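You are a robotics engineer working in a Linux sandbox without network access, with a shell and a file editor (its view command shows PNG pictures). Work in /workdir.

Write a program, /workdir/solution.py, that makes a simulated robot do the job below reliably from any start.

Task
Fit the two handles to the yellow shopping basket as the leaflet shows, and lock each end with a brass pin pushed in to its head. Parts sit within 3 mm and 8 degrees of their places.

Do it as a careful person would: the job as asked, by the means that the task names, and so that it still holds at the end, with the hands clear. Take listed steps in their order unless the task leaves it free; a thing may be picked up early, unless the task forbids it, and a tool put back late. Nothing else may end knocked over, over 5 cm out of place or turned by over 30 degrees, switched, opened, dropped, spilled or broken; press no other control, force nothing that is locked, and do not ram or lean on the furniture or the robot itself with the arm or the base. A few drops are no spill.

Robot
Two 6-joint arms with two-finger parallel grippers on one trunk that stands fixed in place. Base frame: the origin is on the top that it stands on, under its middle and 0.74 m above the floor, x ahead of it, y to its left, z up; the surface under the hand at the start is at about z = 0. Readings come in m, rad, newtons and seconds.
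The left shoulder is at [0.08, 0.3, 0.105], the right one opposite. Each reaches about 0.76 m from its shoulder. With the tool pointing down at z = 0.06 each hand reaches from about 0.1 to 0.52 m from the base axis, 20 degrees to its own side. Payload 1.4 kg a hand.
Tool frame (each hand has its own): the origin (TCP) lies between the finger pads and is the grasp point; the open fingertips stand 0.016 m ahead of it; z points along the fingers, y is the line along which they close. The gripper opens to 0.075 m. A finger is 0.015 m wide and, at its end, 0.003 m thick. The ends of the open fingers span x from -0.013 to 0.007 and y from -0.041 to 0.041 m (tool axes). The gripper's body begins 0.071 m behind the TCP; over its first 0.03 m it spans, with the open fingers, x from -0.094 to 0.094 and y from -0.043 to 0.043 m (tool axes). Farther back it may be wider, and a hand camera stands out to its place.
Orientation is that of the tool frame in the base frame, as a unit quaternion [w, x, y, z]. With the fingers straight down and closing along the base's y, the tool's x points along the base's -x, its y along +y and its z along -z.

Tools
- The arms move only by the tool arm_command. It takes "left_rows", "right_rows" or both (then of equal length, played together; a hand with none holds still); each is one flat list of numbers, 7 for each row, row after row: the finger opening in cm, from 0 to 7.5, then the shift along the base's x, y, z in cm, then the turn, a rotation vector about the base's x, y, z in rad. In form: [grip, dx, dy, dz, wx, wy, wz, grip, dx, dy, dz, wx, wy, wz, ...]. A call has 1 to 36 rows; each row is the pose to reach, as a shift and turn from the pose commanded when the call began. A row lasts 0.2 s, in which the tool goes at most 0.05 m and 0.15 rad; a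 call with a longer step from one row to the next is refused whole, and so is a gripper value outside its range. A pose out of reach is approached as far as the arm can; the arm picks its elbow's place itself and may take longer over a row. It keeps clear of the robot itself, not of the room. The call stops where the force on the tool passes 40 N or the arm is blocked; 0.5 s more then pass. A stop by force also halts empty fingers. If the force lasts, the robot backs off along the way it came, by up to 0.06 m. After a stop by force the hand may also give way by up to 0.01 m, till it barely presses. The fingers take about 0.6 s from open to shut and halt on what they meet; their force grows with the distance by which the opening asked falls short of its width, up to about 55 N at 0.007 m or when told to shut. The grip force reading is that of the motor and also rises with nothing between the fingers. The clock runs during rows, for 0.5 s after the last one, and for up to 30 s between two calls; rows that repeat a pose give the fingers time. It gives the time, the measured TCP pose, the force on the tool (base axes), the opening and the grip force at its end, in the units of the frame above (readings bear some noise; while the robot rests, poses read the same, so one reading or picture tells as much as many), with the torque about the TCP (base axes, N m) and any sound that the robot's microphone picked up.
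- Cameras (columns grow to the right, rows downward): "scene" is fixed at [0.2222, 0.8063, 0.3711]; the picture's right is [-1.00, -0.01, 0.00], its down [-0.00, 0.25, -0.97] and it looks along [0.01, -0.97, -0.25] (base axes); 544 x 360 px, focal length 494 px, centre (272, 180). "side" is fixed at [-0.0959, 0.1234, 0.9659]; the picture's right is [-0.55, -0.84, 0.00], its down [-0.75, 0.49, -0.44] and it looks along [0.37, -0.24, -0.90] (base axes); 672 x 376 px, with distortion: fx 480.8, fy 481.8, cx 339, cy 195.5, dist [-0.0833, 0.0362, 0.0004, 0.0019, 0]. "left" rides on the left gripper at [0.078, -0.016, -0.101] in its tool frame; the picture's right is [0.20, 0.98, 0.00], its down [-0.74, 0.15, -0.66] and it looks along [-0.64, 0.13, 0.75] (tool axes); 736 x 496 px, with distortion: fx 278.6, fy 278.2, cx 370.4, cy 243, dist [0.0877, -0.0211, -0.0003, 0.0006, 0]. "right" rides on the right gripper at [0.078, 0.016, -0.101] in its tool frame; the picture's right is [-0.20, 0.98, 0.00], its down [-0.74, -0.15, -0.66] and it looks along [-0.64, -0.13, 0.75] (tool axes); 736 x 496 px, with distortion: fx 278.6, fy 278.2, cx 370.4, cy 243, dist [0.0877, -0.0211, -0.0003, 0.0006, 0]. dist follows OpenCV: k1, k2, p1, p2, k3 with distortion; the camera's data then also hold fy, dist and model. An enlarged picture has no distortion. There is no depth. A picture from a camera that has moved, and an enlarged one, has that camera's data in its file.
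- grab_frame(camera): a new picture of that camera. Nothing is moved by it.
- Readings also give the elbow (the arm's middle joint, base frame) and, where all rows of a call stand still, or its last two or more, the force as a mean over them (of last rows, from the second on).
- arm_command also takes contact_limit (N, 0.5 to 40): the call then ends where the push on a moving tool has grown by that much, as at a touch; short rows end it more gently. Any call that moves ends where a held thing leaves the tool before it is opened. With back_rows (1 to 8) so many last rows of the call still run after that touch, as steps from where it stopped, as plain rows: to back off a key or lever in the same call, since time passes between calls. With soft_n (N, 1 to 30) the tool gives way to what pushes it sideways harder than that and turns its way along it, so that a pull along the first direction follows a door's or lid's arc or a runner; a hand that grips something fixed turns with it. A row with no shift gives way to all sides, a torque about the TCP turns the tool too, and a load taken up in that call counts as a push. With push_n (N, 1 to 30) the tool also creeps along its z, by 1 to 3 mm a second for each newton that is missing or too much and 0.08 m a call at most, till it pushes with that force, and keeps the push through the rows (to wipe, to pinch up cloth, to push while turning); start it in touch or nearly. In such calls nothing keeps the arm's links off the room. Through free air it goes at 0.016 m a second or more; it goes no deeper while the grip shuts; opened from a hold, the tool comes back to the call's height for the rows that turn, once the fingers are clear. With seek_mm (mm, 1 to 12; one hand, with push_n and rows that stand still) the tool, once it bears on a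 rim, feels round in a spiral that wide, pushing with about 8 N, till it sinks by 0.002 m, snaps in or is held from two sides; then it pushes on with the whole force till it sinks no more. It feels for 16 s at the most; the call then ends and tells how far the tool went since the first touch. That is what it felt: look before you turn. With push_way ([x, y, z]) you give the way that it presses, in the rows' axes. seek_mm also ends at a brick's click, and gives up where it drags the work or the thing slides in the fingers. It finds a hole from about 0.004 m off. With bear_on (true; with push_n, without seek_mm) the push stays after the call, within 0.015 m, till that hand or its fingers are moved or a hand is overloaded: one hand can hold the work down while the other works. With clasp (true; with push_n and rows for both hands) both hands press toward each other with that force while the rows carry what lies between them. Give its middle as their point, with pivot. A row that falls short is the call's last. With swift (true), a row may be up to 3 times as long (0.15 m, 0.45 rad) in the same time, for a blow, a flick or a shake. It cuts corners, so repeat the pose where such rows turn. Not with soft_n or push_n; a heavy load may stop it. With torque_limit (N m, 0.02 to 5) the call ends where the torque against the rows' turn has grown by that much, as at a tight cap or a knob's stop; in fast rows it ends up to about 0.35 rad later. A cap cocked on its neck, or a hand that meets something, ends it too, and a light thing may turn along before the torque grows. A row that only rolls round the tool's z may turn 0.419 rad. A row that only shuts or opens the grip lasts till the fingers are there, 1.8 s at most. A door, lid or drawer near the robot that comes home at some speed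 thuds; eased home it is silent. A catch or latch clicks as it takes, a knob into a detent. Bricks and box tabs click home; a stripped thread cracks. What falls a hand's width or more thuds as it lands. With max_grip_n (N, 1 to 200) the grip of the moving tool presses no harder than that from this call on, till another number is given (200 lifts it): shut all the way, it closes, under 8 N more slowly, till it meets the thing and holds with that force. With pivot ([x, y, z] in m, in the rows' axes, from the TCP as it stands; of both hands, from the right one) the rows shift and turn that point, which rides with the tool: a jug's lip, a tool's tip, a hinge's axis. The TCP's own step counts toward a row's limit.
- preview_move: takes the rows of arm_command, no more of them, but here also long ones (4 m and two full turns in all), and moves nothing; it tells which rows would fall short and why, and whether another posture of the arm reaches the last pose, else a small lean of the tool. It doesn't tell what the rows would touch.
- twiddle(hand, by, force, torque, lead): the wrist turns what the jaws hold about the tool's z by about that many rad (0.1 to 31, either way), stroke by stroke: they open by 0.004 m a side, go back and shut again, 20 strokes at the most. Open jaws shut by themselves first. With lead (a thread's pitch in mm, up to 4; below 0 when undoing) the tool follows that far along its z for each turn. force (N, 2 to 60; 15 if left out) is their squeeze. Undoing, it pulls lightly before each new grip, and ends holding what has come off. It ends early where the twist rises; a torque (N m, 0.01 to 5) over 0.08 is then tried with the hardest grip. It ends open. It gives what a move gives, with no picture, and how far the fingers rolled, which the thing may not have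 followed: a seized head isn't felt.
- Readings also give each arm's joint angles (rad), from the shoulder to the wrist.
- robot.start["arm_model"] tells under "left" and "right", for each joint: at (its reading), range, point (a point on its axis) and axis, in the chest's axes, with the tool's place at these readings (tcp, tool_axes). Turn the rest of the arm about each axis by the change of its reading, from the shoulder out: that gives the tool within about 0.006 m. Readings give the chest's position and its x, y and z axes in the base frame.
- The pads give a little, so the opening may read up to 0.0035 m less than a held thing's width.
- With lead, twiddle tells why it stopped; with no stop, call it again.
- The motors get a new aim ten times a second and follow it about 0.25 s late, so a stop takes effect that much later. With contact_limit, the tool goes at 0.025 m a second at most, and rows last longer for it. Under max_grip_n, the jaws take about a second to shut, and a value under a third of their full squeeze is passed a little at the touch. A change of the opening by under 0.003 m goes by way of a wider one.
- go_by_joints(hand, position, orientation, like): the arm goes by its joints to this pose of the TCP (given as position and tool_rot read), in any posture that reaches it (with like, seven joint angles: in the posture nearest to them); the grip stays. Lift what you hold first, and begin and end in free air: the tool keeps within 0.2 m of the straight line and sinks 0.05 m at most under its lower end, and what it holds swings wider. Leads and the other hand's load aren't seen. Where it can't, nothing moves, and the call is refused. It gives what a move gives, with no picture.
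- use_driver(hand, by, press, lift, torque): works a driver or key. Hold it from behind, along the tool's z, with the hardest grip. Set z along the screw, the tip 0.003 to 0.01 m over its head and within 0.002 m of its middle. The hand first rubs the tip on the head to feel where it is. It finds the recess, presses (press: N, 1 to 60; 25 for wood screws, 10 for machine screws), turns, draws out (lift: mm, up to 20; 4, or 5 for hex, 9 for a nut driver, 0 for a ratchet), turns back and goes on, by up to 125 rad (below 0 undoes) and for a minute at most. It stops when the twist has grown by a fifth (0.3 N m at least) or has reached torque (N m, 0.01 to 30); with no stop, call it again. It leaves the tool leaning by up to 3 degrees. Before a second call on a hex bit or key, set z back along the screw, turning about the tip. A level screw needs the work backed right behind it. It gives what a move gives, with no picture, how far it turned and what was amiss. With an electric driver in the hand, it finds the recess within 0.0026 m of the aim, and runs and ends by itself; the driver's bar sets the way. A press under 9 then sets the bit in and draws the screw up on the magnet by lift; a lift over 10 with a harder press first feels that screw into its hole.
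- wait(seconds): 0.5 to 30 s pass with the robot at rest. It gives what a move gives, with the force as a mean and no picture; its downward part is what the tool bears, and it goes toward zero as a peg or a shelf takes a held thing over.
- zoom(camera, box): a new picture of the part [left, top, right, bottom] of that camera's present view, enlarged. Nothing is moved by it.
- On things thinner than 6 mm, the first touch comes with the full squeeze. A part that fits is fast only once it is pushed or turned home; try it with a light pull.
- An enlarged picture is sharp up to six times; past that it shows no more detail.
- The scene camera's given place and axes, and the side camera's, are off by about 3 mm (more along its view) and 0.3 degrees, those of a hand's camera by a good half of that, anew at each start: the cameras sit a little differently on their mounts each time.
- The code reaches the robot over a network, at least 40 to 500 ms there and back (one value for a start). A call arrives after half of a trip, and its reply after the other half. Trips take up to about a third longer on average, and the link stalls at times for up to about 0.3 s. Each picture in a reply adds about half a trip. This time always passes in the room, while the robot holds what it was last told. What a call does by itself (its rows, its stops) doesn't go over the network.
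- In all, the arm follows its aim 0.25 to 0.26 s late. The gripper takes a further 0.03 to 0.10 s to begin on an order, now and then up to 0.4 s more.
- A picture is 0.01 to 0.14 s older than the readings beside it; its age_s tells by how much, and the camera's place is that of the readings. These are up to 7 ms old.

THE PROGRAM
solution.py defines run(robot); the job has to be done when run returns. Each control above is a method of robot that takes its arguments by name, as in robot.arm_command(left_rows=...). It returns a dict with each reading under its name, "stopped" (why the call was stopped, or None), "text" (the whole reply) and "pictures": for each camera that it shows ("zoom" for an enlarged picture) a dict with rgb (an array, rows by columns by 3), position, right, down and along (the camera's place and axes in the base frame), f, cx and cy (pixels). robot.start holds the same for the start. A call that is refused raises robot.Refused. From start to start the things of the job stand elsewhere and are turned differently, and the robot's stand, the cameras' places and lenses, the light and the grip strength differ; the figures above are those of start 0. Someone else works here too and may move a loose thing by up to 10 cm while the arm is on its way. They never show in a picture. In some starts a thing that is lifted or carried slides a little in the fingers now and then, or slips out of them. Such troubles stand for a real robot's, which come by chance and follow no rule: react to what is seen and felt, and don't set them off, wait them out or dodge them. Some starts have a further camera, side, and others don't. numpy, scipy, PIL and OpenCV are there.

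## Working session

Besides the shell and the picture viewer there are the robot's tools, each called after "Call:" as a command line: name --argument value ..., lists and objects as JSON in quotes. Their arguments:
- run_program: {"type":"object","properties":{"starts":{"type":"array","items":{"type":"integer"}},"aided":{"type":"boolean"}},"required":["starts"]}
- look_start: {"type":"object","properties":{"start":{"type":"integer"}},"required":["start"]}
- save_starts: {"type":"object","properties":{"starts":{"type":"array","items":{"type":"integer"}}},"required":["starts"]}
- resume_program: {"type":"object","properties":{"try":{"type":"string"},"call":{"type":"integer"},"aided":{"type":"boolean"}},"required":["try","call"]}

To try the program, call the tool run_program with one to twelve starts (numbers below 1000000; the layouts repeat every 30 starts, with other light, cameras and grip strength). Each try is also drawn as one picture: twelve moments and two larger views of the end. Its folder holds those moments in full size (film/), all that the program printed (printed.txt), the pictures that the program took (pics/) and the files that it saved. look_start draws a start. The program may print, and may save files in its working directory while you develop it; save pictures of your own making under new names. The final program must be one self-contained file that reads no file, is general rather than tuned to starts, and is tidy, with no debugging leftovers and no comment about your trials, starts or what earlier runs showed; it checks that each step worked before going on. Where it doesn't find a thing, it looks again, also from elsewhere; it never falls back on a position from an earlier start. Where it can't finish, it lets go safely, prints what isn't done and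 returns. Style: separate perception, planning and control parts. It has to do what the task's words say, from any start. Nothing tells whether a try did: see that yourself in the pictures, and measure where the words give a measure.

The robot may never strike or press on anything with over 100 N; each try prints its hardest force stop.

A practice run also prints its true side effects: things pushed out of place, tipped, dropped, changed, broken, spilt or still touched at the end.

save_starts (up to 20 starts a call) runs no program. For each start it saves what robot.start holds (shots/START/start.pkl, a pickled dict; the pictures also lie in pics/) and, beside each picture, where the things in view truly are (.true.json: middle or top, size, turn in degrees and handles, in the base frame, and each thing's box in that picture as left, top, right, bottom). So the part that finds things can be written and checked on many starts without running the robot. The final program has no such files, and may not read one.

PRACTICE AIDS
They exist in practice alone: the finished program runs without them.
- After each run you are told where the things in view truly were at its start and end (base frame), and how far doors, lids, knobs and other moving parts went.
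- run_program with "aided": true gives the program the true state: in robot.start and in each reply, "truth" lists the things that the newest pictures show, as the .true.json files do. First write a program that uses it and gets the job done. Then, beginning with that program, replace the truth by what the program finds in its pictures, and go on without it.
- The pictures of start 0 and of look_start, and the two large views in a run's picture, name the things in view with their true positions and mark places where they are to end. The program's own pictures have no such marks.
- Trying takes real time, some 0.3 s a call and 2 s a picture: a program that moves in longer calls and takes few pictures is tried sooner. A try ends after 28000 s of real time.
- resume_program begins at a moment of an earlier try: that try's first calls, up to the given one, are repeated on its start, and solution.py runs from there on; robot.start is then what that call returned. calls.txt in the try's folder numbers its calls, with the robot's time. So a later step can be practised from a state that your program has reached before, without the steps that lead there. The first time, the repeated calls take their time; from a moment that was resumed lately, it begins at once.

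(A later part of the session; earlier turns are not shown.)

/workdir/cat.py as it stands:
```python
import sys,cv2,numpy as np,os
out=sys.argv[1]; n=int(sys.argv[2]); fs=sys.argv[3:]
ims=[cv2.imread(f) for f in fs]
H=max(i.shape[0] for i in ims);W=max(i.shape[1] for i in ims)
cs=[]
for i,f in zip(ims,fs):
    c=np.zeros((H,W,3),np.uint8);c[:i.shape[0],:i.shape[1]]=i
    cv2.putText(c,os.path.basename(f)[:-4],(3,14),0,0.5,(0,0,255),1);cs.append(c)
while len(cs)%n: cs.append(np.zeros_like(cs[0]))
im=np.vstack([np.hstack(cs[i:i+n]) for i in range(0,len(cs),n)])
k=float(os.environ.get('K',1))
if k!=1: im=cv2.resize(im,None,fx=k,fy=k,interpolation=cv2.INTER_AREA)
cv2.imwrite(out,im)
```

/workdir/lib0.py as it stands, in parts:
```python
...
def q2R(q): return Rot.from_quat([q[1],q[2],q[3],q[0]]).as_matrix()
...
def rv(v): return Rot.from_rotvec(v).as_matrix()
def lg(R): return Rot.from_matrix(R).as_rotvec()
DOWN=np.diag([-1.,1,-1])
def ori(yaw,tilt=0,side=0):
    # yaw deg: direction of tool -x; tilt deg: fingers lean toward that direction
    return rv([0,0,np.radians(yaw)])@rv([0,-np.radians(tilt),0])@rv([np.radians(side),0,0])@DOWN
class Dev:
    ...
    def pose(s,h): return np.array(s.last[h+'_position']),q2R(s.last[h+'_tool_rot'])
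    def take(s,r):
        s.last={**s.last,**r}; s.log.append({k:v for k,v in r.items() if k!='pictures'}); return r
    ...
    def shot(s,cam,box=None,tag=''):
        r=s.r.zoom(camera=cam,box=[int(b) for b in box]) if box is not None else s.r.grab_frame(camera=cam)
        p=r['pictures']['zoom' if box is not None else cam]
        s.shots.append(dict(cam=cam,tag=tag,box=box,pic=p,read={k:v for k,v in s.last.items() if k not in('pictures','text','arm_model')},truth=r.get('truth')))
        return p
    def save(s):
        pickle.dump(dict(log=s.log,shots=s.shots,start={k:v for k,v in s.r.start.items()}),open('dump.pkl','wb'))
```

View /workdir/tmp/a.png

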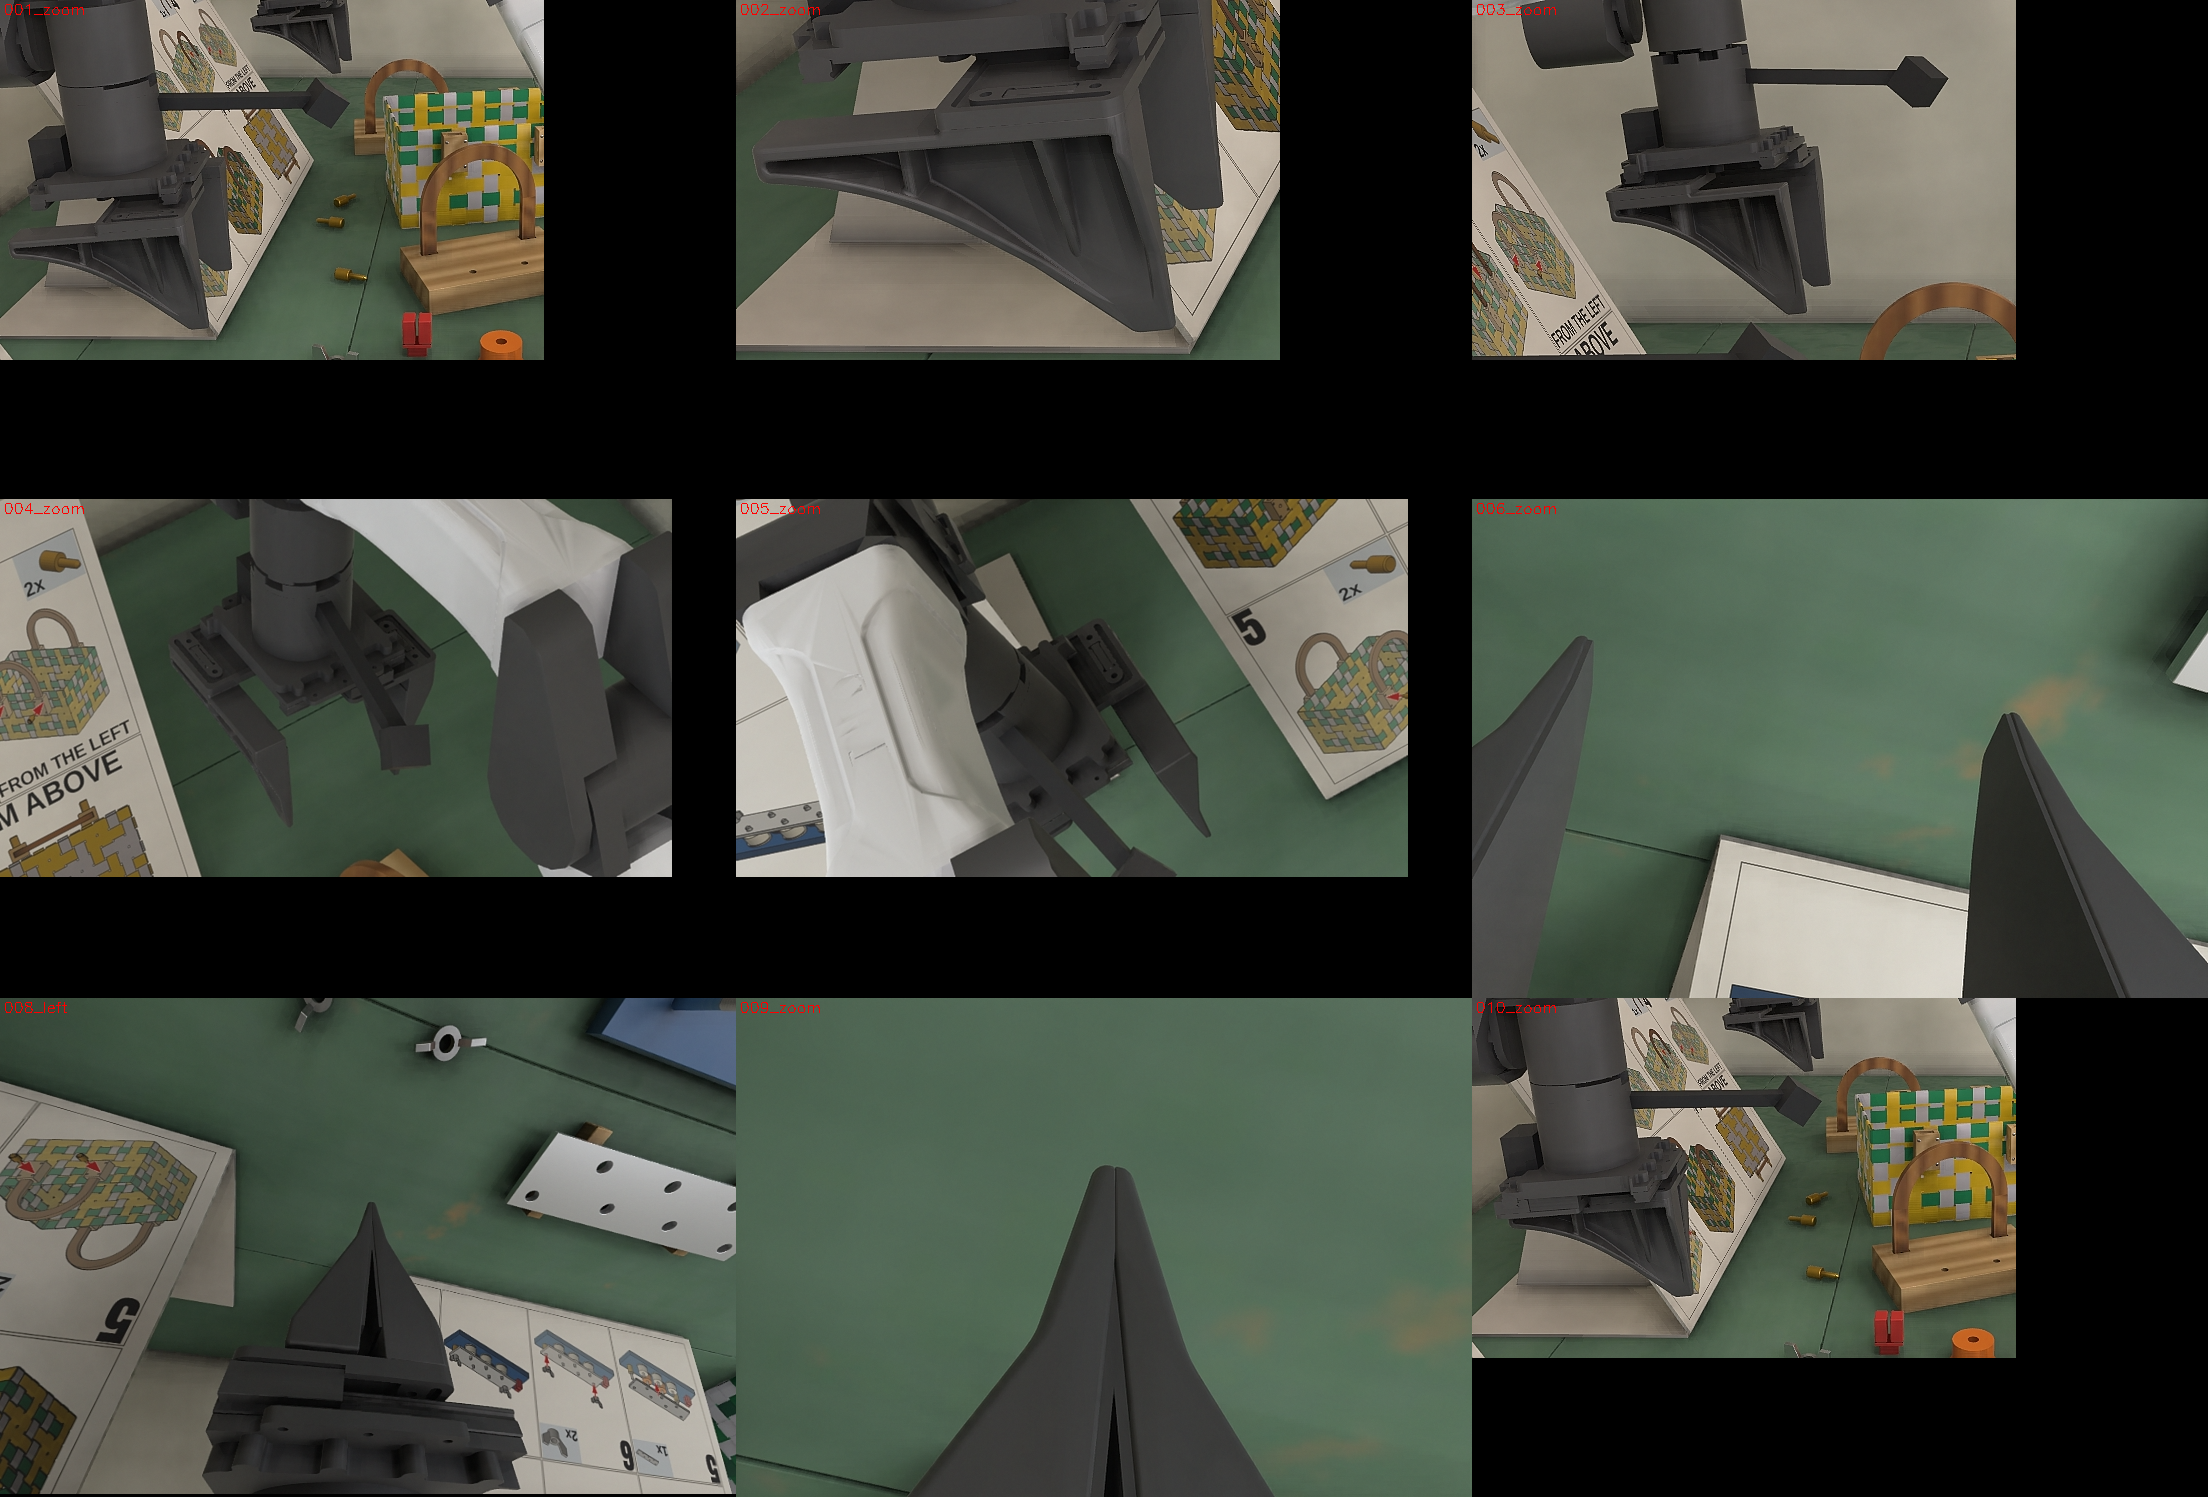

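```bash
cd /workdir; cat > lib1.py <<'E'
SIDE={'left':1.0,'right':-1.0}
LO=np.array([-2.5,-1.536,0.035,-1.536,-1.536,-2.059]); HI=np.array([2.5,2.059,3.054,1.536,1.536,2.059])
L1=0.264; L2=np.hypot(0.245,0.06); BEND=np.arctan2(0.06,0.245); L3=0.074; TOOL=np.array([0.044,0,0.1662])
CAM={'left':(np.array([0.078,-0.016,-0.101]),np.array([[0.2,0.98,0],[-0.74,0.15,-0.66],[-0.64,0.13,0.75]]).T),
     'right':(np.array([0.078,0.016,-0.101]),np.array([[-0.2,0.98,0],[-0.74,-0.15,-0.66],[-0.64,-0.13,0.75]]).T)}
def own_q(h,a):
    s=SIDE[h]; return np.array([-s*a[0],a[1],a[3],a[4],s*(a[5]-np.pi/2),s*a[6]])
def fk(h,q):
    Z=rv([0,0,q[0]]); th=q[1]+q[2]+q[3]-np.pi; e=BEND-(q[1]+q[2]-np.pi/2)
    r=0.02+L1*np.sin(q[1])+L2*np.cos(e)-L3*np.sin(th); z=0.105+L1*np.cos(q[1])+L2*np.sin(e)-L3*np.cos(th)
    R=Z@rv([0,th,0])@rv([q[4],0,0])@rv([0,0,q[5]])@DOWN
    return np.array([0.06,0.3*SIDE[h],0])+Z@[r,0,z]+R@TOOL,R
def ik(h,p,R):
    W=p-R@TOOL-[0.06,0.3*SIDE[h],0]; az=np.arctan2(W[1],W[0])
    M=rv([0,0,-az])@R@DOWN
    q5=-np.arcsin(np.clip(M[1,2],-1,1)); th=np.arctan2(M[0,2],M[2,2]); q6=np.arctan2(M[1,0],M[1,1])
    r=np.hypot(W[0],W[1])-0.02+L3*np.sin(th); z=W[2]-0.105+L3*np.cos(th); d=np.hypot(r,z)
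    if d>L1+L2-1e-3: return None
    a=np.arccos((L1**2+d*d-L2**2)/(2*L1*d)); q2=np.arctan2(r,z)-a
    e=np.arctan2(z-L1*np.cos(q2),r-L1*np.sin(q2)); q3=BEND-e-q2+np.pi/2
    return np.array([az,q2,q3,th+np.pi-q2-q3,q5,q6])
def margin(q): return -9 if q is None else float(min((q-LO).min(),(HI-q).min()))
def look(h,eye,at,roll=0,up=(0,0,1)):
    # tool pose that puts the camera at eye looking at `at`; picture's down is world up (camera hangs upside down)
    z=np.array(at,float)-eye; z/=np.linalg.norm(z); y=np.array(up,float)-z*np.dot(up,z); y/=np.linalg.norm(y)
    C=np.c_[np.cross(y,z),y,z]@rv([0,0,np.radians(roll)]); c,K=CAM[h]; u,_,v=np.linalg.svd(K); R=C@(u@v).T
    return np.array(eye)-R@c,R
class Arm(Dev):
    def __init__(s,robot):
        super().__init__(robot); s.cmd={h:s.pose(h) for h in SIDE}
    def q(s,h): return ik(h,*s.pose(h))
    def rows(s,h,poses,grip=None,**kw):
        if grip is not None: s.grip[h]=grip
        for i in range(0,len(poses),36):
            p0,R0=s.cmd[h]; rows=[]
            for p,R in poses[i:i+36]: rows+=[s.grip[h],*(100*(p-p0)),*lg(R@R0.T)]
            r=s.take(s.r.arm_command(**{h+'_rows':[float(x) for x in rows]},**kw)); s.cmd[h]=poses[i:i+36][-1]
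            extra=[k for k in r if 'reach' in k or 'short' in k]
            if r['stopped'] or extra: print('!!',r['stopped'],[r[k] for k in extra]); s.cmd[h]=s.pose(h) if r['stopped'] else s.cmd[h]; break
        return r
    def joint(s,h,q,**kw):
        q0=ik(h,*s.cmd[h]); n=1
        while True:
            P=[fk(h,q0+(q-q0)*i/n) for i in range(n+1)]
            if all(np.linalg.norm(a[0]-b[0])<0.035 and np.linalg.norm(lg(a[1]@b[1].T))<0.13 for a,b in zip(P,P[1:])): break
            n+=1
        return s.rows(h,P[1:],**kw)
    def to(s,h,p,R,**kw):
        q=ik(h,np.array(p,float),R); assert margin(q)>0.02,(p,q); return s.joint(h,q,**kw)
    def line(s,h,p,R=None,step=0.02,hold=0,**kw):
        p0,R0=s.cmd[h]; R=R0 if R is None else R; w=lg(R@R0.T); p=np.array(p,float)
        n=int(max(1,np.ceil(np.linalg.norm(p-p0)/step),np.ceil(np.linalg.norm(w)/0.1)))
        return s.rows(h,[(p0+(p-p0)*i/n,rv(w*i/n)@R0) for i in list(range(1,n+1))+[n]*hold],**kw)
E
cat > t.py <<'E'
exec(open('lib0.py').read()); exec(open('lib1.py').read())
for s in (0,28):
  d=pickle.load(open(f'shots/{s}/start.pkl','rb'))
  for h in SIDE:
    q=own_q(h,d[h+'_joint angles']); p,R=fk(h,q); print(q,p,d[h+'_position'],lg(R@q2R(d[h+'_tool_rot']).T),ik(h,np.array(d[h+'_position']),q2R(d[h+'_tool_rot']))-q)
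    P=d['pictures'][h]; R=q2R(d[h+'_tool_rot']); print('   cam',R.T@(P['position']-d[h+'_position']),(R.T@np.c_[P['right'],P['down'],P['along']]).T.ravel())
print('max TCP height for tilt, radial')
for t in (-25,0,15,30,45,60):
    print(t,[max([round(z,2) for z in np.arange(0,0.6,0.01) if margin(ik('left',np.array([0.06+r,0.3,z]),ori(0,t)))>0.05] or [None]) for r in np.arange(0.05,0.6,0.05)])
E
python3 t.py | sed 's/np.float64//g'
cat > exp.py <<'E'
def run(robot):
    d=Arm(robot); h='left'
    d.to(h,[0.33,0.3,0.2],ori(0,35))
    q0=ik(h,*d.cmd[h]); print('q0',q0,d.q(h)-q0)
    for j in range(6):
        out=[]
        for k in list(range(1,9))+list(range(7,-9,-1))+list(range(-7,1)):
            q=q0.copy(); q[j]+=k*0.004
            r=d.joint(h,q); out.append((4*k,round(1000*(d.q(h)-q0)[j],1)))
        print(j,' '.join(f'{a}:{b}' for a,b in out),r['time'],d.q(h)-q0)
    d.save()
E
cat lib0.py lib1.py exp.py > solution.py
```

```text
[-0.007   0.447   1.356   1.358  -0.0048  0.005 ] [0.3977 0.2966 0.1058] [0.3977, 0.2968, 0.1055] [ 0.0013 -0.0006  0.    ] [ 0.001   0.0006  0.0003 -0.0004 -0.0013 -0.0011]
   cam [ 0.0777 -0.0161 -0.1006] [ 0.2031  0.9792 -0.0023 -0.738   0.1515 -0.6576 -0.6434  0.1352  0.7534]
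[ 0.007   0.436   1.285   1.424   0.0038 -0.005 ] [ 0.3979 -0.2968  0.1269] [0.3981, -0.2971, 0.1268] [-0.0002 -0.0006 -0.    ] [-0.0009  0.0015 -0.0016  0.0007  0.0002  0.0009]
   cam [ 0.0788  0.0157 -0.1007] [-0.2032  0.9791 -0.0005 -0.7373 -0.1533 -0.658  -0.6443 -0.1333  0.753 ]
[-0.007   0.45    1.321   1.395  -0.0038  0.007 ] [0.397  0.2967 0.1137] [0.3974, 0.297, 0.1138] [0.0004 0.0024 0.    ] [ 0.0009 -0.0008  0.0005 -0.0021 -0.0003 -0.001 ]
   cam [ 0.0775 -0.0162 -0.1004] [ 0.2032  0.9792 -0.0016 -0.7394  0.1523 -0.6558 -0.642   0.1345  0.7548]
[-1.086   0.372   1.403   1.36   -0.0102  1.084 ] [ 0.1868 -0.6277  0.1201] [0.1868, -0.6279, 0.1201] [ 0.0014 -0.      0.002 ] [ 0.0001 -0.0002  0.0002 -0.0012 -0.0007 -0.0021]
   cam [ 0.0797  0.0161 -0.1009] [-0.2018  0.9794 -0.0005 -0.7381 -0.1524 -0.6572 -0.6438 -0.1323  0.7537]
max TCP height for tilt, radial
-25 [(0.09), (0.09), (0.09), (0.08), (0.06), (0.02), None, None, None, None, None]
0 [(0.1), (0.13), (0.15), (0.16), (0.16), (0.15), (0.13), (0.1), (0.04), None, None]
15 [(0.1), (0.16), (0.19), (0.21), (0.22), (0.22), (0.21), (0.19), (0.15), (0.09), None]
30 [(0.12), (0.2), (0.25), (0.27), (0.29), (0.29), (0.29), (0.27), (0.24), (0.2), (0.12)]
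45 [None, (0.27), (0.31), (0.34), (0.36), (0.37), (0.36), (0.35), (0.32), (0.29), (0.23)]
60 [None, None, (0.4), (0.42), (0.44), (0.44), (0.44), (0.42), (0.4), (0.36), (0.33)]
```

Call:
run_program --starts '[4]' --aided true

```text
start 4: the program ran to its end; ended at 154 s after 193 calls; force stops 0; side effects: none; picture: runs/006_start4/film.png
truly, at the start (base frame, m): shopping basket middle [0.29, 0.06, 0.055], turned -90.0 degrees; basket handle middle [0.232, 0.252, 0.065], turned -105.0 degrees; brass pin middle [0.179, 0.183, 0.006], turned 66.0 degrees; brass pin middle [0.356, 0.186, 0.006], turned -8.0 degrees; basket handle middle [0.191, -0.13, 0.065], turned -96.0 degrees; brass pin middle [0.1, 0.061, 0.006], turned 173.0 degrees; brass pin middle [0.328, -0.09, 0.006], turned 86.0 degrees; wing nut middle [0.325, 0.395, 0.01], turned -20.0 degrees; strap guide middle [0.265, 0.37, 0.017], turned -90.0 degrees; handle holder middle [0.238, 0.276, 0.012], turned -105.0 degrees; brass spacer middle [0.265, 0.425, 0.011], turned -90.0 degrees; wing nut middle [0.325, 0.47, 0.01], turned -70.0 degrees; roller middle [0.2, 0.385, 0.011], turned -90.0 degrees; brass spacer middle [0.265, 0.475, 0.011], turned -90.0 degrees; leaflet middle [0.517, 0.057, 0.133], turned -91.0 degrees; roller middle [0.2, 0.455, 0.011], turned -90.0 degrees
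truly, at the end (base frame, m): shopping basket middle [0.29, 0.06, 0.055], turned -90.0 degrees; basket handle middle [0.232, 0.252, 0.065], turned -105.0 degrees; brass pin middle [0.179, 0.183, 0.006], turned 66.0 degrees; brass pin middle [0.356, 0.186, 0.006], turned -8.0 degrees; basket handle middle [0.191, -0.13, 0.065], turned -96.0 degrees; brass pin middle [0.1, 0.061, 0.006], turned 173.0 degrees; brass pin middle [0.328, -0.09, 0.006], turned 86.0 degrees; strap guide middle [0.265, 0.37, 0.017], turned -90.0 degrees; handle holder middle [0.238, 0.276, 0.012], turned -105.0 degrees; wing nut middle [0.325, 0.395, 0.01], turned -20.0 degrees; brass spacer middle [0.265, 0.425, 0.011], turned -90.0 degrees; roller middle [0.2, 0.385, 0.011], turned -90.0 degrees; wing nut middle [0.325, 0.47, 0.01], turned -70.0 degrees; brass spacer middle [0.265, 0.475, 0.011], turned -90.0 degrees; handle holder middle [0.188, -0.155, 0.012], turned -96.0 degrees; roller middle [0.2, 0.455, 0.011], turned -90.0 degrees
q0 [ 0.     -0.364   1.8925  1.0022 -0.      0.    ] [ 0.0006  0.0077 -0.0025 -0.0018 -0.0015 -0.0043]
0 4:1.3 8:9.1 12:10.9 16:17.3 20:24.3 24:26.6 28:29.5 32:32.4 28:25.3 24:27.2 20:25.3 16:21.6 12:17.5 8:13.8 4:9.0 0:5.5 -4:-1.9 -8:-4.2 -12:-6.3 -16:-9.3 -20:-14.5 -24:-20.0 -28:-25.8 -32:-28.5 -28:-29.6 -24:-29.1 -20:-20.2 -16:-14.1 -12:-14.6 -8:-6.8 -4:-6.5 0:-0.4 26.8 [-0.0004 -0.0012  0.0007 -0.0024 -0.0004 -0.0016]
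1 4:1.8 8:4.9 12:9.2 16:10.0 20:18.6 24:17.4 28:26.9 32:27.3 28:27.1 24:27.1 20:22.8 16:12.5 12:11.6 8:8.4 4:7.7 0:-5.1 -4:-5.3 -8:-9.7 -12:-10.5 -16:-16.7 -20:-19.3 -24:-25.4 -28:-29.1 -32:-29.4 -28:-28.2 -24:-28.2 -20:-23.8 -16:-22.4 -12:-11.8 -8:-11.8 -4:-5.2 0:-3.1 52.2 [-0.0002 -0.0031  0.0002 -0.0019  0.002  -0.0004]
2 4:-1.3 8:1.8 12:10.7 16:15.8 20:24.0 24:24.4 28:29.3 32:31.4 28:30.9 24:25.2 20:19.1 16:19.1 12:13.0 8:13.9 4:13.5 0:6.0 -4:2.3 -8:-0.1 -12:-11.3 -16:-17.8 -20:-17.1 -24:-18.8 -28:-23.4 -32:-31.6 -28:-31.6 -24:-21.2 -20:-18.1 -16:-13.7 -12:-10.1 -8:-10.1 -4:-7.2 0:0.9 77.5 [ 0.0002 -0.0029  0.0009 -0.0009 -0.002   0.0004]
3 4:6.2 8:6.4 12:11.1 16:13.1 20:13.1 24:15.3 28:23.2 32:28.1 28:28.1 24:28.0 20:21.9 16:20.8 12:11.3 8:11.3 4:7.1 0:6.9 -4:-1.9 -8:-2.5 -12:-11.1 -16:-10.7 -20:-14.9 -24:-20.1 -28:-20.1 -32:-30.0 -28:-33.9 -24:-29.3 -20:-27.8 -16:-17.2 -12:-17.2 -8:-15.2 -4:-8.8 0:-3.9 102.8 [-0.0023 -0.0017  0.0027 -0.0039  0.0007 -0.    ]
4 4:-2.3 8:-2.3 12:10.8 16:12.3 20:21.0 24:19.8 28:20.2 32:26.7 28:29.7 24:29.7 20:13.2 16:15.0 12:17.2 8:5.0 4:7.9 0:4.5 -4:-2.0 -8:-0.4 -12:-12.6 -16:-13.5 -20:-20.5 -24:-19.2 -28:-25.2 -32:-22.8 -28:-22.8 -24:-25.8 -20:-28.1 -16:-17.3 -12:-19.2 -8:-21.4 -4:-5.2 0:-6.4 128.4 [ 0.0056 -0.0056  0.0075 -0.0048 -0.0064 -0.0014]
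5 4:-0.3 8:7.5 12:7.2 16:7.2 20:12.8 24:18.6 28:24.5 32:24.5 28:24.5 24:24.9 20:18.3 16:18.3 12:7.2 8:7.6 4:8.0 0:-3.5 -4:-2.4 -8:-2.7 -12:-6.0 -16:-9.1 -20:-14.7 -24:-19.8 -28:-33.1 -32:-34.3 -28:-34.3 -24:-34.3 -20:-24.1 -16:-24.1 -12:-17.7 -8:-17.7 -4:-7.1 0:-7.1 153.5 [ 0.001  -0.0005  0.0003 -0.0027 -0.0005 -0.0071]
```

```bash
cd /workdir; d=$(ls -d runs/* | tail -1); cut -c1-600 $d/printed.txt
```

```text
q0 [ 0.     -0.364   1.8925  1.0022 -0.      0.    ] [ 0.0006  0.0077 -0.0025 -0.0018 -0.0015 -0.0043]
0 4:1.3 8:9.1 12:10.9 16:17.3 20:24.3 24:26.6 28:29.5 32:32.4 28:25.3 24:27.2 20:25.3 16:21.6 12:17.5 8:13.8 4:9.0 0:5.5 -4:-1.9 -8:-4.2 -12:-6.3 -16:-9.3 -20:-14.5 -24:-20.0 -28:-25.8 -32:-28.5 -28:-29.6 -24:-29.1 -20:-20.2 -16:-14.1 -12:-14.6 -8:-6.8 -4:-6.5 0:-0.4 26.8 [-0.0004 -0.0012  0.0007 -0.0024 -0.0004 -0.0016]
1 4:1.8 8:4.9 12:9.2 16:10.0 20:18.6 24:17.4 28:26.9 32:27.3 28:27.1 24:27.1 20:22.8 16:12.5 12:11.6 8:8.4 4:7.7 0:-5.1 -4:-5.3 -8:-9.7 -12:-10.5 -16:-16.7 -20:-19.3 -24:-25.4 -28:-29.1 -32:-29.4 -28:-28.2 -24:-28.2 -20:-23.8 -16:-22.4 -12:-11.8 -8:-11.8 -4:-5.2 0:-3.1 52.2 [-0.0002 -0.0031  0.0002 -0.0019  0.002  -0.0004]
2 4:-1.3 8:1.8 12:10.7 16:15.8 20:24.0 24:24.4 28:29.3 32:31.4 28:30.9 24:25.2 20:19.1 16:19.1 12:13.0 8:13.9 4:13.5 0:6.0 -4:2.3 -8:-0.1 -12:-11.3 -16:-17.8 -20:-17.1 -24:-18.8 -28:-23.4 -32:-31.6 -28:-31.6 -24:-21.2 -20:-18.1 -16:-13.7 -12:-10.1 -8:-10.1 -4:-7.2 0:0.9 77.5 [ 0.0002 -0.0029  0.0009 -0.0009 -0.002   0.0004]
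3 4:6.2 8:6.4 12:11.1 16:13.1 20:13.1 24:15.3 28:23.2 32:28.1 28:28.1 24:28.0 20:21.9 16:20.8 12:11.3 8:11.3 4:7.1 0:6.9 -4:-1.9 -8:-2.5 -12:-11.1 -16:-10.7 -20:-14.9 -24:-20.1 -28:-20.1 -32:-30.0 -28:-33.9 -24:-29.3 -20:-27.8 -16:-17.2 -12:-17.2 -8:-15.2 -4:-8.8 0:-3.9 102.8 [-0.0023 -0.0017  0.0027 -0.0039  0.0007 -0.    ]
4 4:-2.3 8:-2.3 12:10.8 16:12.3 20:21.0 24:19.8 28:20.2 32:26.7 28:29.7 24:29.7 20:13.2 16:15.0 12:17.2 8:5.0 4:7.9 0:4.5 -4:-2.0 -8:-0.4 -12:-12.6 -16:-13.5 -20:-20.5 -24:-19.2 -28:-25.2 -32:-22.8 -28:-22.8 -24:-25.8 -20:-28.1 -16:-17.3 -12:-19.2 -8:-21.4 -4:-5.2 0:-6.4 128.4 [ 0.0056 -0.0056  0.0075 -0.0048 -0.0064 -0.0014]
5 4:-0.3 8:7.5 12:7.2 16:7.2 20:12.8 24:18.6 28:24.5 32:24.5 28:24.5 24:24.9 20:18.3 16:18.3 12:7.2 8:7.6 4:8.0 0:-3.5 -4:-2.4 -8:-2.7 -12:-6.0 -16:-9.1 -20:-14.7 -24:-19.8 -28:-33.1 -32:-34.3 -28:-34.3 -24:-34.3 -20:-24.1 -16:-24.1 -12:-17.7 -8:-17.7 -4:-7.1 0:-7.1 153.5 [ 0.001  -0.0005  0.0003 -0.0027 -0.0005 -0.0071]
```

```bash
cd /workdir; cat > t.py <<'E'
exec(open('lib0.py').read()); exec(open('lib1.py').read())
D=pickle.load(open('runs/006_start4/dump.pkl','rb'))
q0=ik('left',np.array([0.33,0.3,0.2]),ori(0,35))
ks=list(range(1,9))+list(range(7,-9,-1))+list(range(-7,1))
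L=D['log'][1:]
i=0
for j in range(6):
    E=[]
    for k in ks:
        q=q0.copy();q[j]+=k*0.004; p,R=fk('left',q); r=L[i]; i+=1
        e=np.r_[(np.array(r['left_position'])-p)*1000,(own_q('left',r['left_joint angles'])-q)*1000,r['left_contact_force']]
        E.append(e)
        if j==4: print(k,np.round(e,1))
    print(j,np.round(np.mean(E,0),1),'\n ',np.round(np.std(E,0),1))
print(L[3]['text'])
E
python3 t.py; ls -la --time-style=full-iso runs/006_start4/
```

```text
0 [ 0.4 -0.   0.4  2.  -0.5 -1.1 -0.9 -3.3 -0.1  0.2  0.1  0.2] 
  [0.5 0.6 0.4 3.4 2.4 1.2 1.7 1.9 2.  1.  0.6 0.9]
1 [-0.2 -0.1 -0.4 -0.4 -1.7  2.4 -1.3 -0.3 -1.6  0.1 -0.   0. ] 
  [0.3 0.3 0.8 2.  3.1 1.9 2.2 3.2 1.4 1.  0.6 0.9]
2 [-0.2 -0.3 -0.3 -0.6 -1.2  1.3 -0.3 -0.6  0.1 -0.1 -0.  -0.3] 
  [0.6 0.6 1.2 2.9 1.8 3.8 2.6 2.7 1.1 0.8 0.7 1.2]
3 [-0.4 -0.3 -0.2 -0.8 -2.2  1.9 -0.  -1.  -1.2  0.   0.2 -0.1] 
  [0.7 0.4 0.8 2.  2.2 3.  4.7 2.5 1.4 0.9 0.6 1. ]
1 [ 0.2 -0.1 -0.   2.  -1.   2.5 -2.2 -3.8 -3.  -0.8 -0.9 -0.4]
2 [ 0.2 -0.7 -0.   2.  -1.   1.5 -2.2 -7.8 -3.  -0.9 -0.5 -0.3]
3 [-0.2 -0.5 -1.  -2.  -4.   6.5 -5.2  0.2  0.   1.1  0.2  1.3]
4 [-0.2 -0.7 -0.8 -0.  -4.   6.5 -5.2 -5.8 -2.  -0.2 -0.4  0.5]
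5 [-0.4 -0.1 -0.6 -2.  -4.   6.5 -5.2  1.2 -2.   2.7  0.8  1.9]
6 [-0.2 -0.6 -0.8 -0.  -4.   6.5 -5.2 -4.8 -3.   0.  -0.2  1.2]
7 [ 0.2 -0.5 -1.3  2.  -1.   6.5 -5.2 -5.8  2.  -0.1  0.5 -0.5]
8 [ 0.1 -0.6 -1.2 -0.  -3.   6.5 -5.2 -3.8  0.  -0.4  0.3  0.4]
7 [-0.3  0.2 -1.3 -0.  -1.   6.5 -4.2  0.2  0.  -0.4  0.6 -0.6]
6 [-0.2  0.9 -1.1 -0.  -1.   6.5 -4.2  4.2  0.  -0.8  0.5 -0.8]
5 [-0.4  0.9 -0.7  5.  -1.   2.5 -0.2 -3.8 -5.  -0.5 -0.7 -0.7]
4 [-0.2  0.6 -0.8  2.  -1.   2.5 -0.2  0.2 -3.   0.2  0.2  1.1]
3 [-0.4  0.5 -0.9 -2.  -1.   2.5 -0.2  5.2 -2.  -0.3  1.4 -0.1]
2 [-0.6  0.7 -0.4  3.  -4.   6.5 -4.2 -2.8  0.   0.4 -0.2  1. ]
1 [-0.5  0.  -0.5 -2.  -4.   4.5 -4.2  3.2  3.  -0.3 -0.3  0.6]
0 [-0.2  0.2 -0.5 -3.  -4.   4.5 -4.2  5.2 -2.   0.  -0.9  0. ]
-1 [ 0.   0.4 -1.  -2.  -1.   4.5 -4.2  4.2  2.   0.   0.2 -0.8]
-2 [ 0.4  0.4 -0.5 -3.  -1.   1.5 -2.2  8.2  3.  -0.5  0.2 -1. ]
-3 [ 0.1 -0.6 -1.  -3.   1.   1.5 -2.2  1.2  0.   0.3  0.9 -2.2]
-4 [ 0.2  0.7 -1.1 -2.   3.   1.5 -2.2  4.2 -2.   0.5 -0.1 -1.3]
-5 [ 0.1 -0.1 -0.4 -0.  -1.   2.5 -2.2 -0.8  2.   1.1 -0.7  0.2]
-6 [ 0.1 -0.1 -0.3 -2.  -1.   2.5 -2.2  5.2  2.   1.   0.2  0.2]
-7 [ 0.1 -0.8 -0.7 -3.  -1.   2.5 -2.2  3.2  2.   1.2 -0.1  2.6]
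-8 [ 0.1  0.2 -0.7 -3.  -1.   1.5 -2.2  7.2  2.  -0.7  0.9  0.3]
-7 [ 0.1 -0.4 -0.7 -3.  -1.   1.5 -2.2  3.2  2.   0.3 -1.5 -1.1]
-6 [ 0.  -0.  -0.5  2.  -1.   2.5 -2.2 -1.8  0.   0.8 -0.7  0.7]
-5 [-0.1  0.4 -0.5  5.  -1.   2.5 -2.2 -7.8 -3.   1.  -1.2  0.6]
-4 [-0.6 -0.  -0.2 -0.  -4.   4.5 -2.2 -1.8 -2.   1.   0.3  1.1]
-3 [-0.2  0.2 -0.7  3.  -4.   4.5 -4.2 -5.8 -3.  -0.4 -0.3 -1.5]
-2 [ -0.3   0.3  -0.5   7.   -4.    4.5  -4.2 -10.8  -7.    0.4   0.3  -0.1]
-1 [-0.6  1.  -0.8  5.  -8.   9.5 -7.2 -0.8  0.   1.  -0.2  2.1]
0 [-0.6  0.5 -0.7  5.  -8.   9.5 -5.2 -4.8 -2.  -0.5 -0.3  0.8]
4 [-0.1  0.1 -0.7  0.3 -2.3  4.2 -3.3 -0.5 -0.8  0.2 -0.1  0.2] 
  [0.3 0.5 0.3 2.9 2.3 2.3 1.7 4.8 2.4 0.8 0.6 1.1]
5 [-0.5  0.4 -1.2  1.7 -3.1  6.6 -2.9 -1.5 -2.3 -0.2  0.2 -0.5] 
  [0.4 0.6 0.6 2.5 2.1 2.8 2.  2.9 4.5 0.6 0.6 0.7]
time: 4.8
left_position: [0.3306, 0.3041, 0.2005]
left_tool_rot: [0.302, -0.007, 0.953, 0.001]
left_contact_force: [1.4, -0.3, 0.1]
left_ft_torque: [0.0, 0.0, 0.0]
left_finger_gap: 0.0749
left_grip_force: 0.1
left_joint angles: [-0.017, -0.365, 0.0, 1.892, 1.0, 1.567, 0.0]
left_elbow: [-0.0147, 0.2991, 0.3518]
right_position: [0.398, -0.297, 0.1205]
right_tool_rot: [-0.015, -0.001, 1.0, 0.002]
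right_contact_force: [-0.1, -0.1, 0.3]
right_ft_torque: [0.01, 0.03, 0.03]
right_finger_gap: 0.0748
right_grip_force: 0.1
right_joint angles: [0.007, 0.461, 0.0, 1.279, 1.431, 1.567, 0.005]
right_elbow: [0.1973, -0.3, 0.3399]
left joints allow a turn about the tool's z of: [2.094, -2.094]
chest position: [-0.0, -0.0002, 0.1051]
chest axes: [[1.0, 0.0, 0.0], [0.0, 1.0, 0.0], [0.0, 0.0, 1.0]]
total 5536
drwxr-xr-x 4 agent agent    4096 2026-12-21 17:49:27.604903012 +0000 .
drwxr-xr-x 6 agent agent    4096 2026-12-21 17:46:40.888897267 +0000 ..
-rw-r--r-- 1 agent agent    4388 1970-01-01 00:00:00.000000000 +0000 calls.txt
-rw-r--r-- 1 agent agent 4347058 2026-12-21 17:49:14.980902577 +0000 dump.pkl
drwxr-xr-x 2 agent agent    4096 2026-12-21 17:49:27.588903012 +0000 film
-rw-r--r-- 1 agent agent 1279438 1970-01-01 00:00:00.000000000 +0000 film.png
drwxr-xr-x 2 agent agent    4096 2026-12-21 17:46:42.453730988 +0000 pics
-rw-r--r-- 1 agent agent    2055 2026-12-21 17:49:14.962071433 +0000 printed.txt
-rw-r--r-- 1 agent agent    5863 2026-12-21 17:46:40.895734775 +0000 solution.py
```

```bash
cd /workdir; cat >> lib1.py <<'E'
def find_view(h,eye,at,near=None):
    best=None
    for roll in range(-180,180,10):
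        p,R=look(h,np.array(eye,float),at,roll,up=(1,0,1)); q=ik(h,p,R); m=margin(q)
        if m<0.08: continue
        sc=min(m,0.3)+min(p[2],0.25)*3
        if best is None or sc>best[0]: best=(sc,q,p,roll,m)
    return best
def proj(P,X):
    X=np.atleast_2d(X)-P['position']; c=X@np.c_[P['right'],P['down'],P['along']]; x,y=c[:,0]/c[:,2],c[:,1]/c[:,2]
    if 'dist' in P:
        k1,k2,p1,p2,k3=P['dist']; r=x*x+y*y; g=1+r*(k1+r*(k2+r*k3)); x,y=x*g+2*p1*x*y+p2*(r+2*x*x),y*g+p1*(r+2*y*y)+2*p2*x*y
    return np.c_[P['cx']+P['f']*x,P['cy']+P.get('fy',P['f'])*y]
E
cat > t.py <<'E'
exec(open('lib0.py').read()); exec(open('lib1.py').read())
for h,eye,at in [('left',(0.25,0.15,0.42),(0.28,0.12,0)),('left',(0.29,0.15,0.3),(0.29,0.14,0.1)),('left',(0.29,0.3,0.25),(0.29,0.14,0.08)),('left',(0.2,0.22,0.25),(0.29,0.14,0.08)),('left',(0.36,0.28,0.16),(0.33,0.14,0.08)),
  ('right',(0.29,-0.17,0.16),(0.29,-0.02,0.08)),('right',(0.33,-0.17,0.12),(0.3,-0.02,0.08)),('right',(0.1,-0.05,0.25),(0.25,0.05,0.06)),('right',(0.25,-0.15,0.42),(0.28,-0.12,0)),('right',(0.2,-0.32,0.15),(0.19,-0.13,0.07)),('left',(0.33,0.2,0.25),(0.35,0.19,0.0))]:
    print(h,eye,at,find_view(h,eye,at))
E
python3 t.py
```

```text
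left (0.25, 0.15, 0.42) (0.28, 0.12, 0) (0.8870361547013159, array([-0.1242, -0.4601,  1.8516,  1.3178, -0.7047,  1.922 ]), array([0.2608, 0.1347, 0.2928]), -110, 0.13703615470131592)
left (0.29, 0.15, 0.3) (0.29, 0.14, 0.1) (np.float64(0.8160801125196349), array([-0.0691, -0.0979,  2.0361,  1.1822, -0.767 ,  1.397 ]), array([0.2896, 0.1372, 0.172 ]), -90, 0.3538302114449383)
left (0.29, 0.3, 0.25) (0.29, 0.14, 0.08) (np.float64(0.7586633882647171), array([-0.5965, -0.4786,  2.1729,  1.0598,  0.1084, -1.6477]), array([0.2937, 0.2158, 0.1529]), 90, 0.4112955575371864)
left (0.2, 0.22, 0.25) (0.29, 0.14, 0.08) (np.float64(0.7438101224605813), array([ 0.1963, -0.481 ,  2.7203,  0.4336, -1.1954,  1.4574]), array([0.2556, 0.1649, 0.1479]), -110, 0.33374662389355425)
left (0.36, 0.28, 0.16) (0.33, 0.14, 0.08) (np.float64(0.5762124167822293), array([-0.3938, -0.1466,  2.1195,  0.8845, -0.3152, -1.748 ]), array([0.3392, 0.1728, 0.0921]), 70, 0.3109637506416494)
right (0.29, -0.17, 0.16) (0.29, -0.02, 0.08) (np.float64(0.5935485241631464), array([ 1.0544, -0.3663,  2.738 , -0.2077, -0.2654,  1.7126]), array([ 0.2961, -0.0576,  0.0978]), -120, 0.3159799656392006)
right (0.33, -0.17, 0.12) (0.3, -0.02, 0.08) (np.float64(0.5516291633937727), array([ 0.8085, -0.3112,  2.659 , -0.1509,  0.2153,  1.5876]), array([ 0.3109, -0.0481,  0.0839]), -100, 0.3949797234770487)
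right (0.1, -0.05, 0.25) (0.25, 0.05, 0.06) (np.float64(0.7709609821627095), array([ 0.8407, -0.4783,  2.5585,  0.1356,  0.5225, -1.6457]), array([0.1702, 0.0045, 0.157 ]), 70, 0.41333656642627825)
right (0.25, -0.15, 0.42) (0.28, -0.12, 0) (0.8870361547013159, array([ 0.1242, -0.4601,  1.8516,  1.3178,  0.7047, -1.922 ]), array([ 0.2608, -0.1347,  0.2928]), 110, 0.13703615470131592)
right (0.2, -0.32, 0.15) (0.19, -0.13, 0.07) (np.float64(0.5877119495846159), array([ 0.7983, -1.2342,  2.6892,  0.9548,  0.0726,  1.4525]), array([ 0.1982, -0.2033,  0.0959]), -90, 0.3017799756487467)
left (0.33, 0.2, 0.25) (0.35, 0.19, 0.0) (np.float64(0.667352324442652), array([ 0.1247, -0.1313,  2.283 ,  0.7443, -0.7504,  1.6319]), array([0.3421, 0.1888, 0.1225]), -110, 0.4270867946846968)
```

```bash
cd /workdir; cat > exp.py <<'E'
def zoom_at(d,h,P,X,k,tag=''):
    u,v=proj(P,X)[0]; w,g=368/k,248/k
    u=np.clip(u,w,736-w); v=np.clip(v,g,496-g)
    return d.shot(h,[u-w,v-g,u+w,v+g],tag)
def run(robot):
    d=Arm(robot)
    for h in SIDE: d.to(h,[0.33,0.3*SIDE[h],0.25],ori(0,35))
    SL=[(0.24,0.14,0.09),(0.34,0.14,0.09)]; SR=[(0.24,-0.02,0.09),(0.34,-0.02,0.09)]
    for h,eye,at,Z in [('left',(0.25,0.15,0.42),(0.28,0.12,0),[]),('left',(0.29,0.13,0.31),(0.29,0.12,0.1),SL),('left',(0.32,0.32,0.25),(0.3,0.14,0.08),SL),
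      ('left',(0.34,0.34,0.3),(0.3,0.14,0.08),[]),('left',None,None,None),
      ('right',(0.25,-0.15,0.42),(0.28,-0.12,0),[]),('right',(0.3,-0.2,0.24),(0.29,-0.02,0.08),SR),('right',(0.1,-0.05,0.27),(0.25,0.05,0.06),SR),('right',(0.2,-0.36,0.2),(0.19,-0.13,0.09),[(0.19,-0.13,0.07)]),('right',None,None,None)]:
        if eye is None:
            d.to(h,[0.33,0.3*SIDE[h],0.28],ori(0,45)); continue
        b=find_view(h,eye,at); print(b); d.joint(h,b[1]); P=d.shot(h)
        for X in Z: zoom_at(d,h,P,X,3.5)
    # the right hand seen from the side
    d.to('right',[0.36,-0.03,0.3],ori(0,45),grip=1.1)
    b=find_view('left',(0.3,0.25,0.37),(0.32,0,0.35)); print(b); d.joint('left',b[1]); P=d.shot('left'); zoom_at(d,'left',P,(0.33,-0.03,0.34),2.2)
    d.shot('right')
    d.save()
E
cat lib0.py lib1.py exp.py > solution.py
```

```text
(no output)
```

Call:
run_program --starts '[4]' --aided true

```text
start 4: the program ran to its end; ended at 63 s after 34 calls; force stops 0; side effects: none; picture: runs/007_start4/film.png
truly, at the start (base frame, m): shopping basket middle [0.29, 0.06, 0.055], turned -90.0 degrees; basket handle middle [0.232, 0.252, 0.065], turned -105.0 degrees; brass pin middle [0.179, 0.183, 0.006], turned 66.0 degrees; brass pin middle [0.356, 0.186, 0.006], turned -8.0 degrees; basket handle middle [0.191, -0.13, 0.065], turned -96.0 degrees; brass pin middle [0.1, 0.061, 0.006], turned 173.0 degrees; brass pin middle [0.328, -0.09, 0.006], turned 86.0 degrees; wing nut middle [0.325, 0.395, 0.01], turned -20.0 degrees; strap guide middle [0.265, 0.37, 0.017], turned -90.0 degrees; handle holder middle [0.238, 0.276, 0.012], turned -105.0 degrees; brass spacer middle [0.265, 0.425, 0.011], turned -90.0 degrees; wing nut middle [0.325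, 0.47, 0.01], turned -70.0 degrees; roller middle [0.2, 0.385, 0.011], turned -90.0 degrees; brass spacer middle [0.265, 0.475, 0.011], turned -90.0 degrees; leaflet middle [0.517, 0.057, 0.133], turned -91.0 degrees; roller middle [0.2, 0.455, 0.011], turned -90.0 degrees
truly, at the end (base frame, m): shopping basket middle [0.29, 0.06, 0.055], turned -90.0 degrees; basket handle middle [0.202, 0.206, 0.065], turned -136.0 degrees; brass pin middle [0.179, 0.183, 0.006], turned 66.0 degrees; brass pin middle [0.356, 0.186, 0.006], turned -8.0 degrees; basket handle middle [0.228, -0.19, 0.065], turned -94.0 degrees; brass pin middle [0.1, 0.061, 0.006], turned 173.0 degrees; brass pin middle [0.328, -0.09, 0.006], turned 86.0 degrees; leaflet middle [0.517, 0.057, 0.133], turned -91.0 degrees; handle holder middle [0.224, 0.226, 0.012], turned -136.0 degrees; handle holder middle [0.225, -0.211, 0.012], turned -94.0 degrees; strap guide middle [0.265, 0.37, 0.017], turned -90.0 degrees; wing nut middle [0.325, 0.395, 0.01], turned -20.0 degrees; roller middle [0.2, 0.385, 0.011], turned -90.0 degrees
(0.8870361547013159, array([-0.1242, -0.4601,  1.8516,  1.3178, -0.7047,  1.922 ]), array([0.2608, 0.1347, 0.2928]), -110, 0.13703615470131592)
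(np.float64(0.8459901824057909), array([-0.1493, -0.1172,  2.0135,  1.1457, -0.7597,  1.5108]), array([0.2896, 0.1175, 0.182 ]), -90, 0.3903175052295218)
(np.float64(0.7595539218492007), array([-0.3962, -0.3417,  2.0189,  1.1717, -0.0575, -1.773 ]), array([0.3127, 0.2306, 0.1578]), 80, 0.2860440005964271)
(np.float64(0.7417633372538629), array([ 0.5007, -0.0293,  2.1934,  1.42  , -1.2634,  1.4933]), array([0.3271, 0.2505, 0.2086]), -170, 0.11602028043329327)
(0.8870361547013159, array([ 0.1242, -0.4601,  1.8516,  1.3178,  0.7047, -1.922 ]), array([ 0.2608, -0.1347,  0.2928]), 110, 0.13703615470131592)
(np.float64(0.756274669031469), array([ 0.9373, -0.4462,  2.3086,  0.6325, -0.2187,  1.6792]), array([ 0.3001, -0.1061,  0.1521]), -110, 0.37984725040839984)
(np.float64(0.8181193150581603), array([ 0.8425, -0.4991,  2.4834,  0.2714,  0.5284, -1.6612]), array([0.1662, 0.0018, 0.1727]), 70, 0.39783166585921514)
(np.float64(0.624496001561467), array([ 0.2152, -1.0001,  2.3813,  1.299 ,  0.3823,  1.8538]), array([ 0.1985, -0.2464,  0.1398]), -80, 0.2052412869853404)
!! None ["row 13 (row 13: the arm would meet the robot's body; short by 0.004 m and 0.035 rad)"]
!! None ['row 8 (row 8: joint 6 at its end (1 is at the shoulder); short by 0.033 m and 0.017 rad)']
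(1.05, array([-0.5472, -0.3199,  1.4216,  1.1586, -0.3591, -1.2793]), array([0.3139, 0.1231, 0.3546]), 80, 0.3774160933347581)
```

```bash
cd /workdir; d=$(ls -d runs/* | tail -1); ls $d/pics/*.png | grep -v 000_ | wc -l;  K=0.68 python3 cat.py tmp/a.png 4 $(ls $d/pics/*.png | grep -v 000_)
```

```text
20
```

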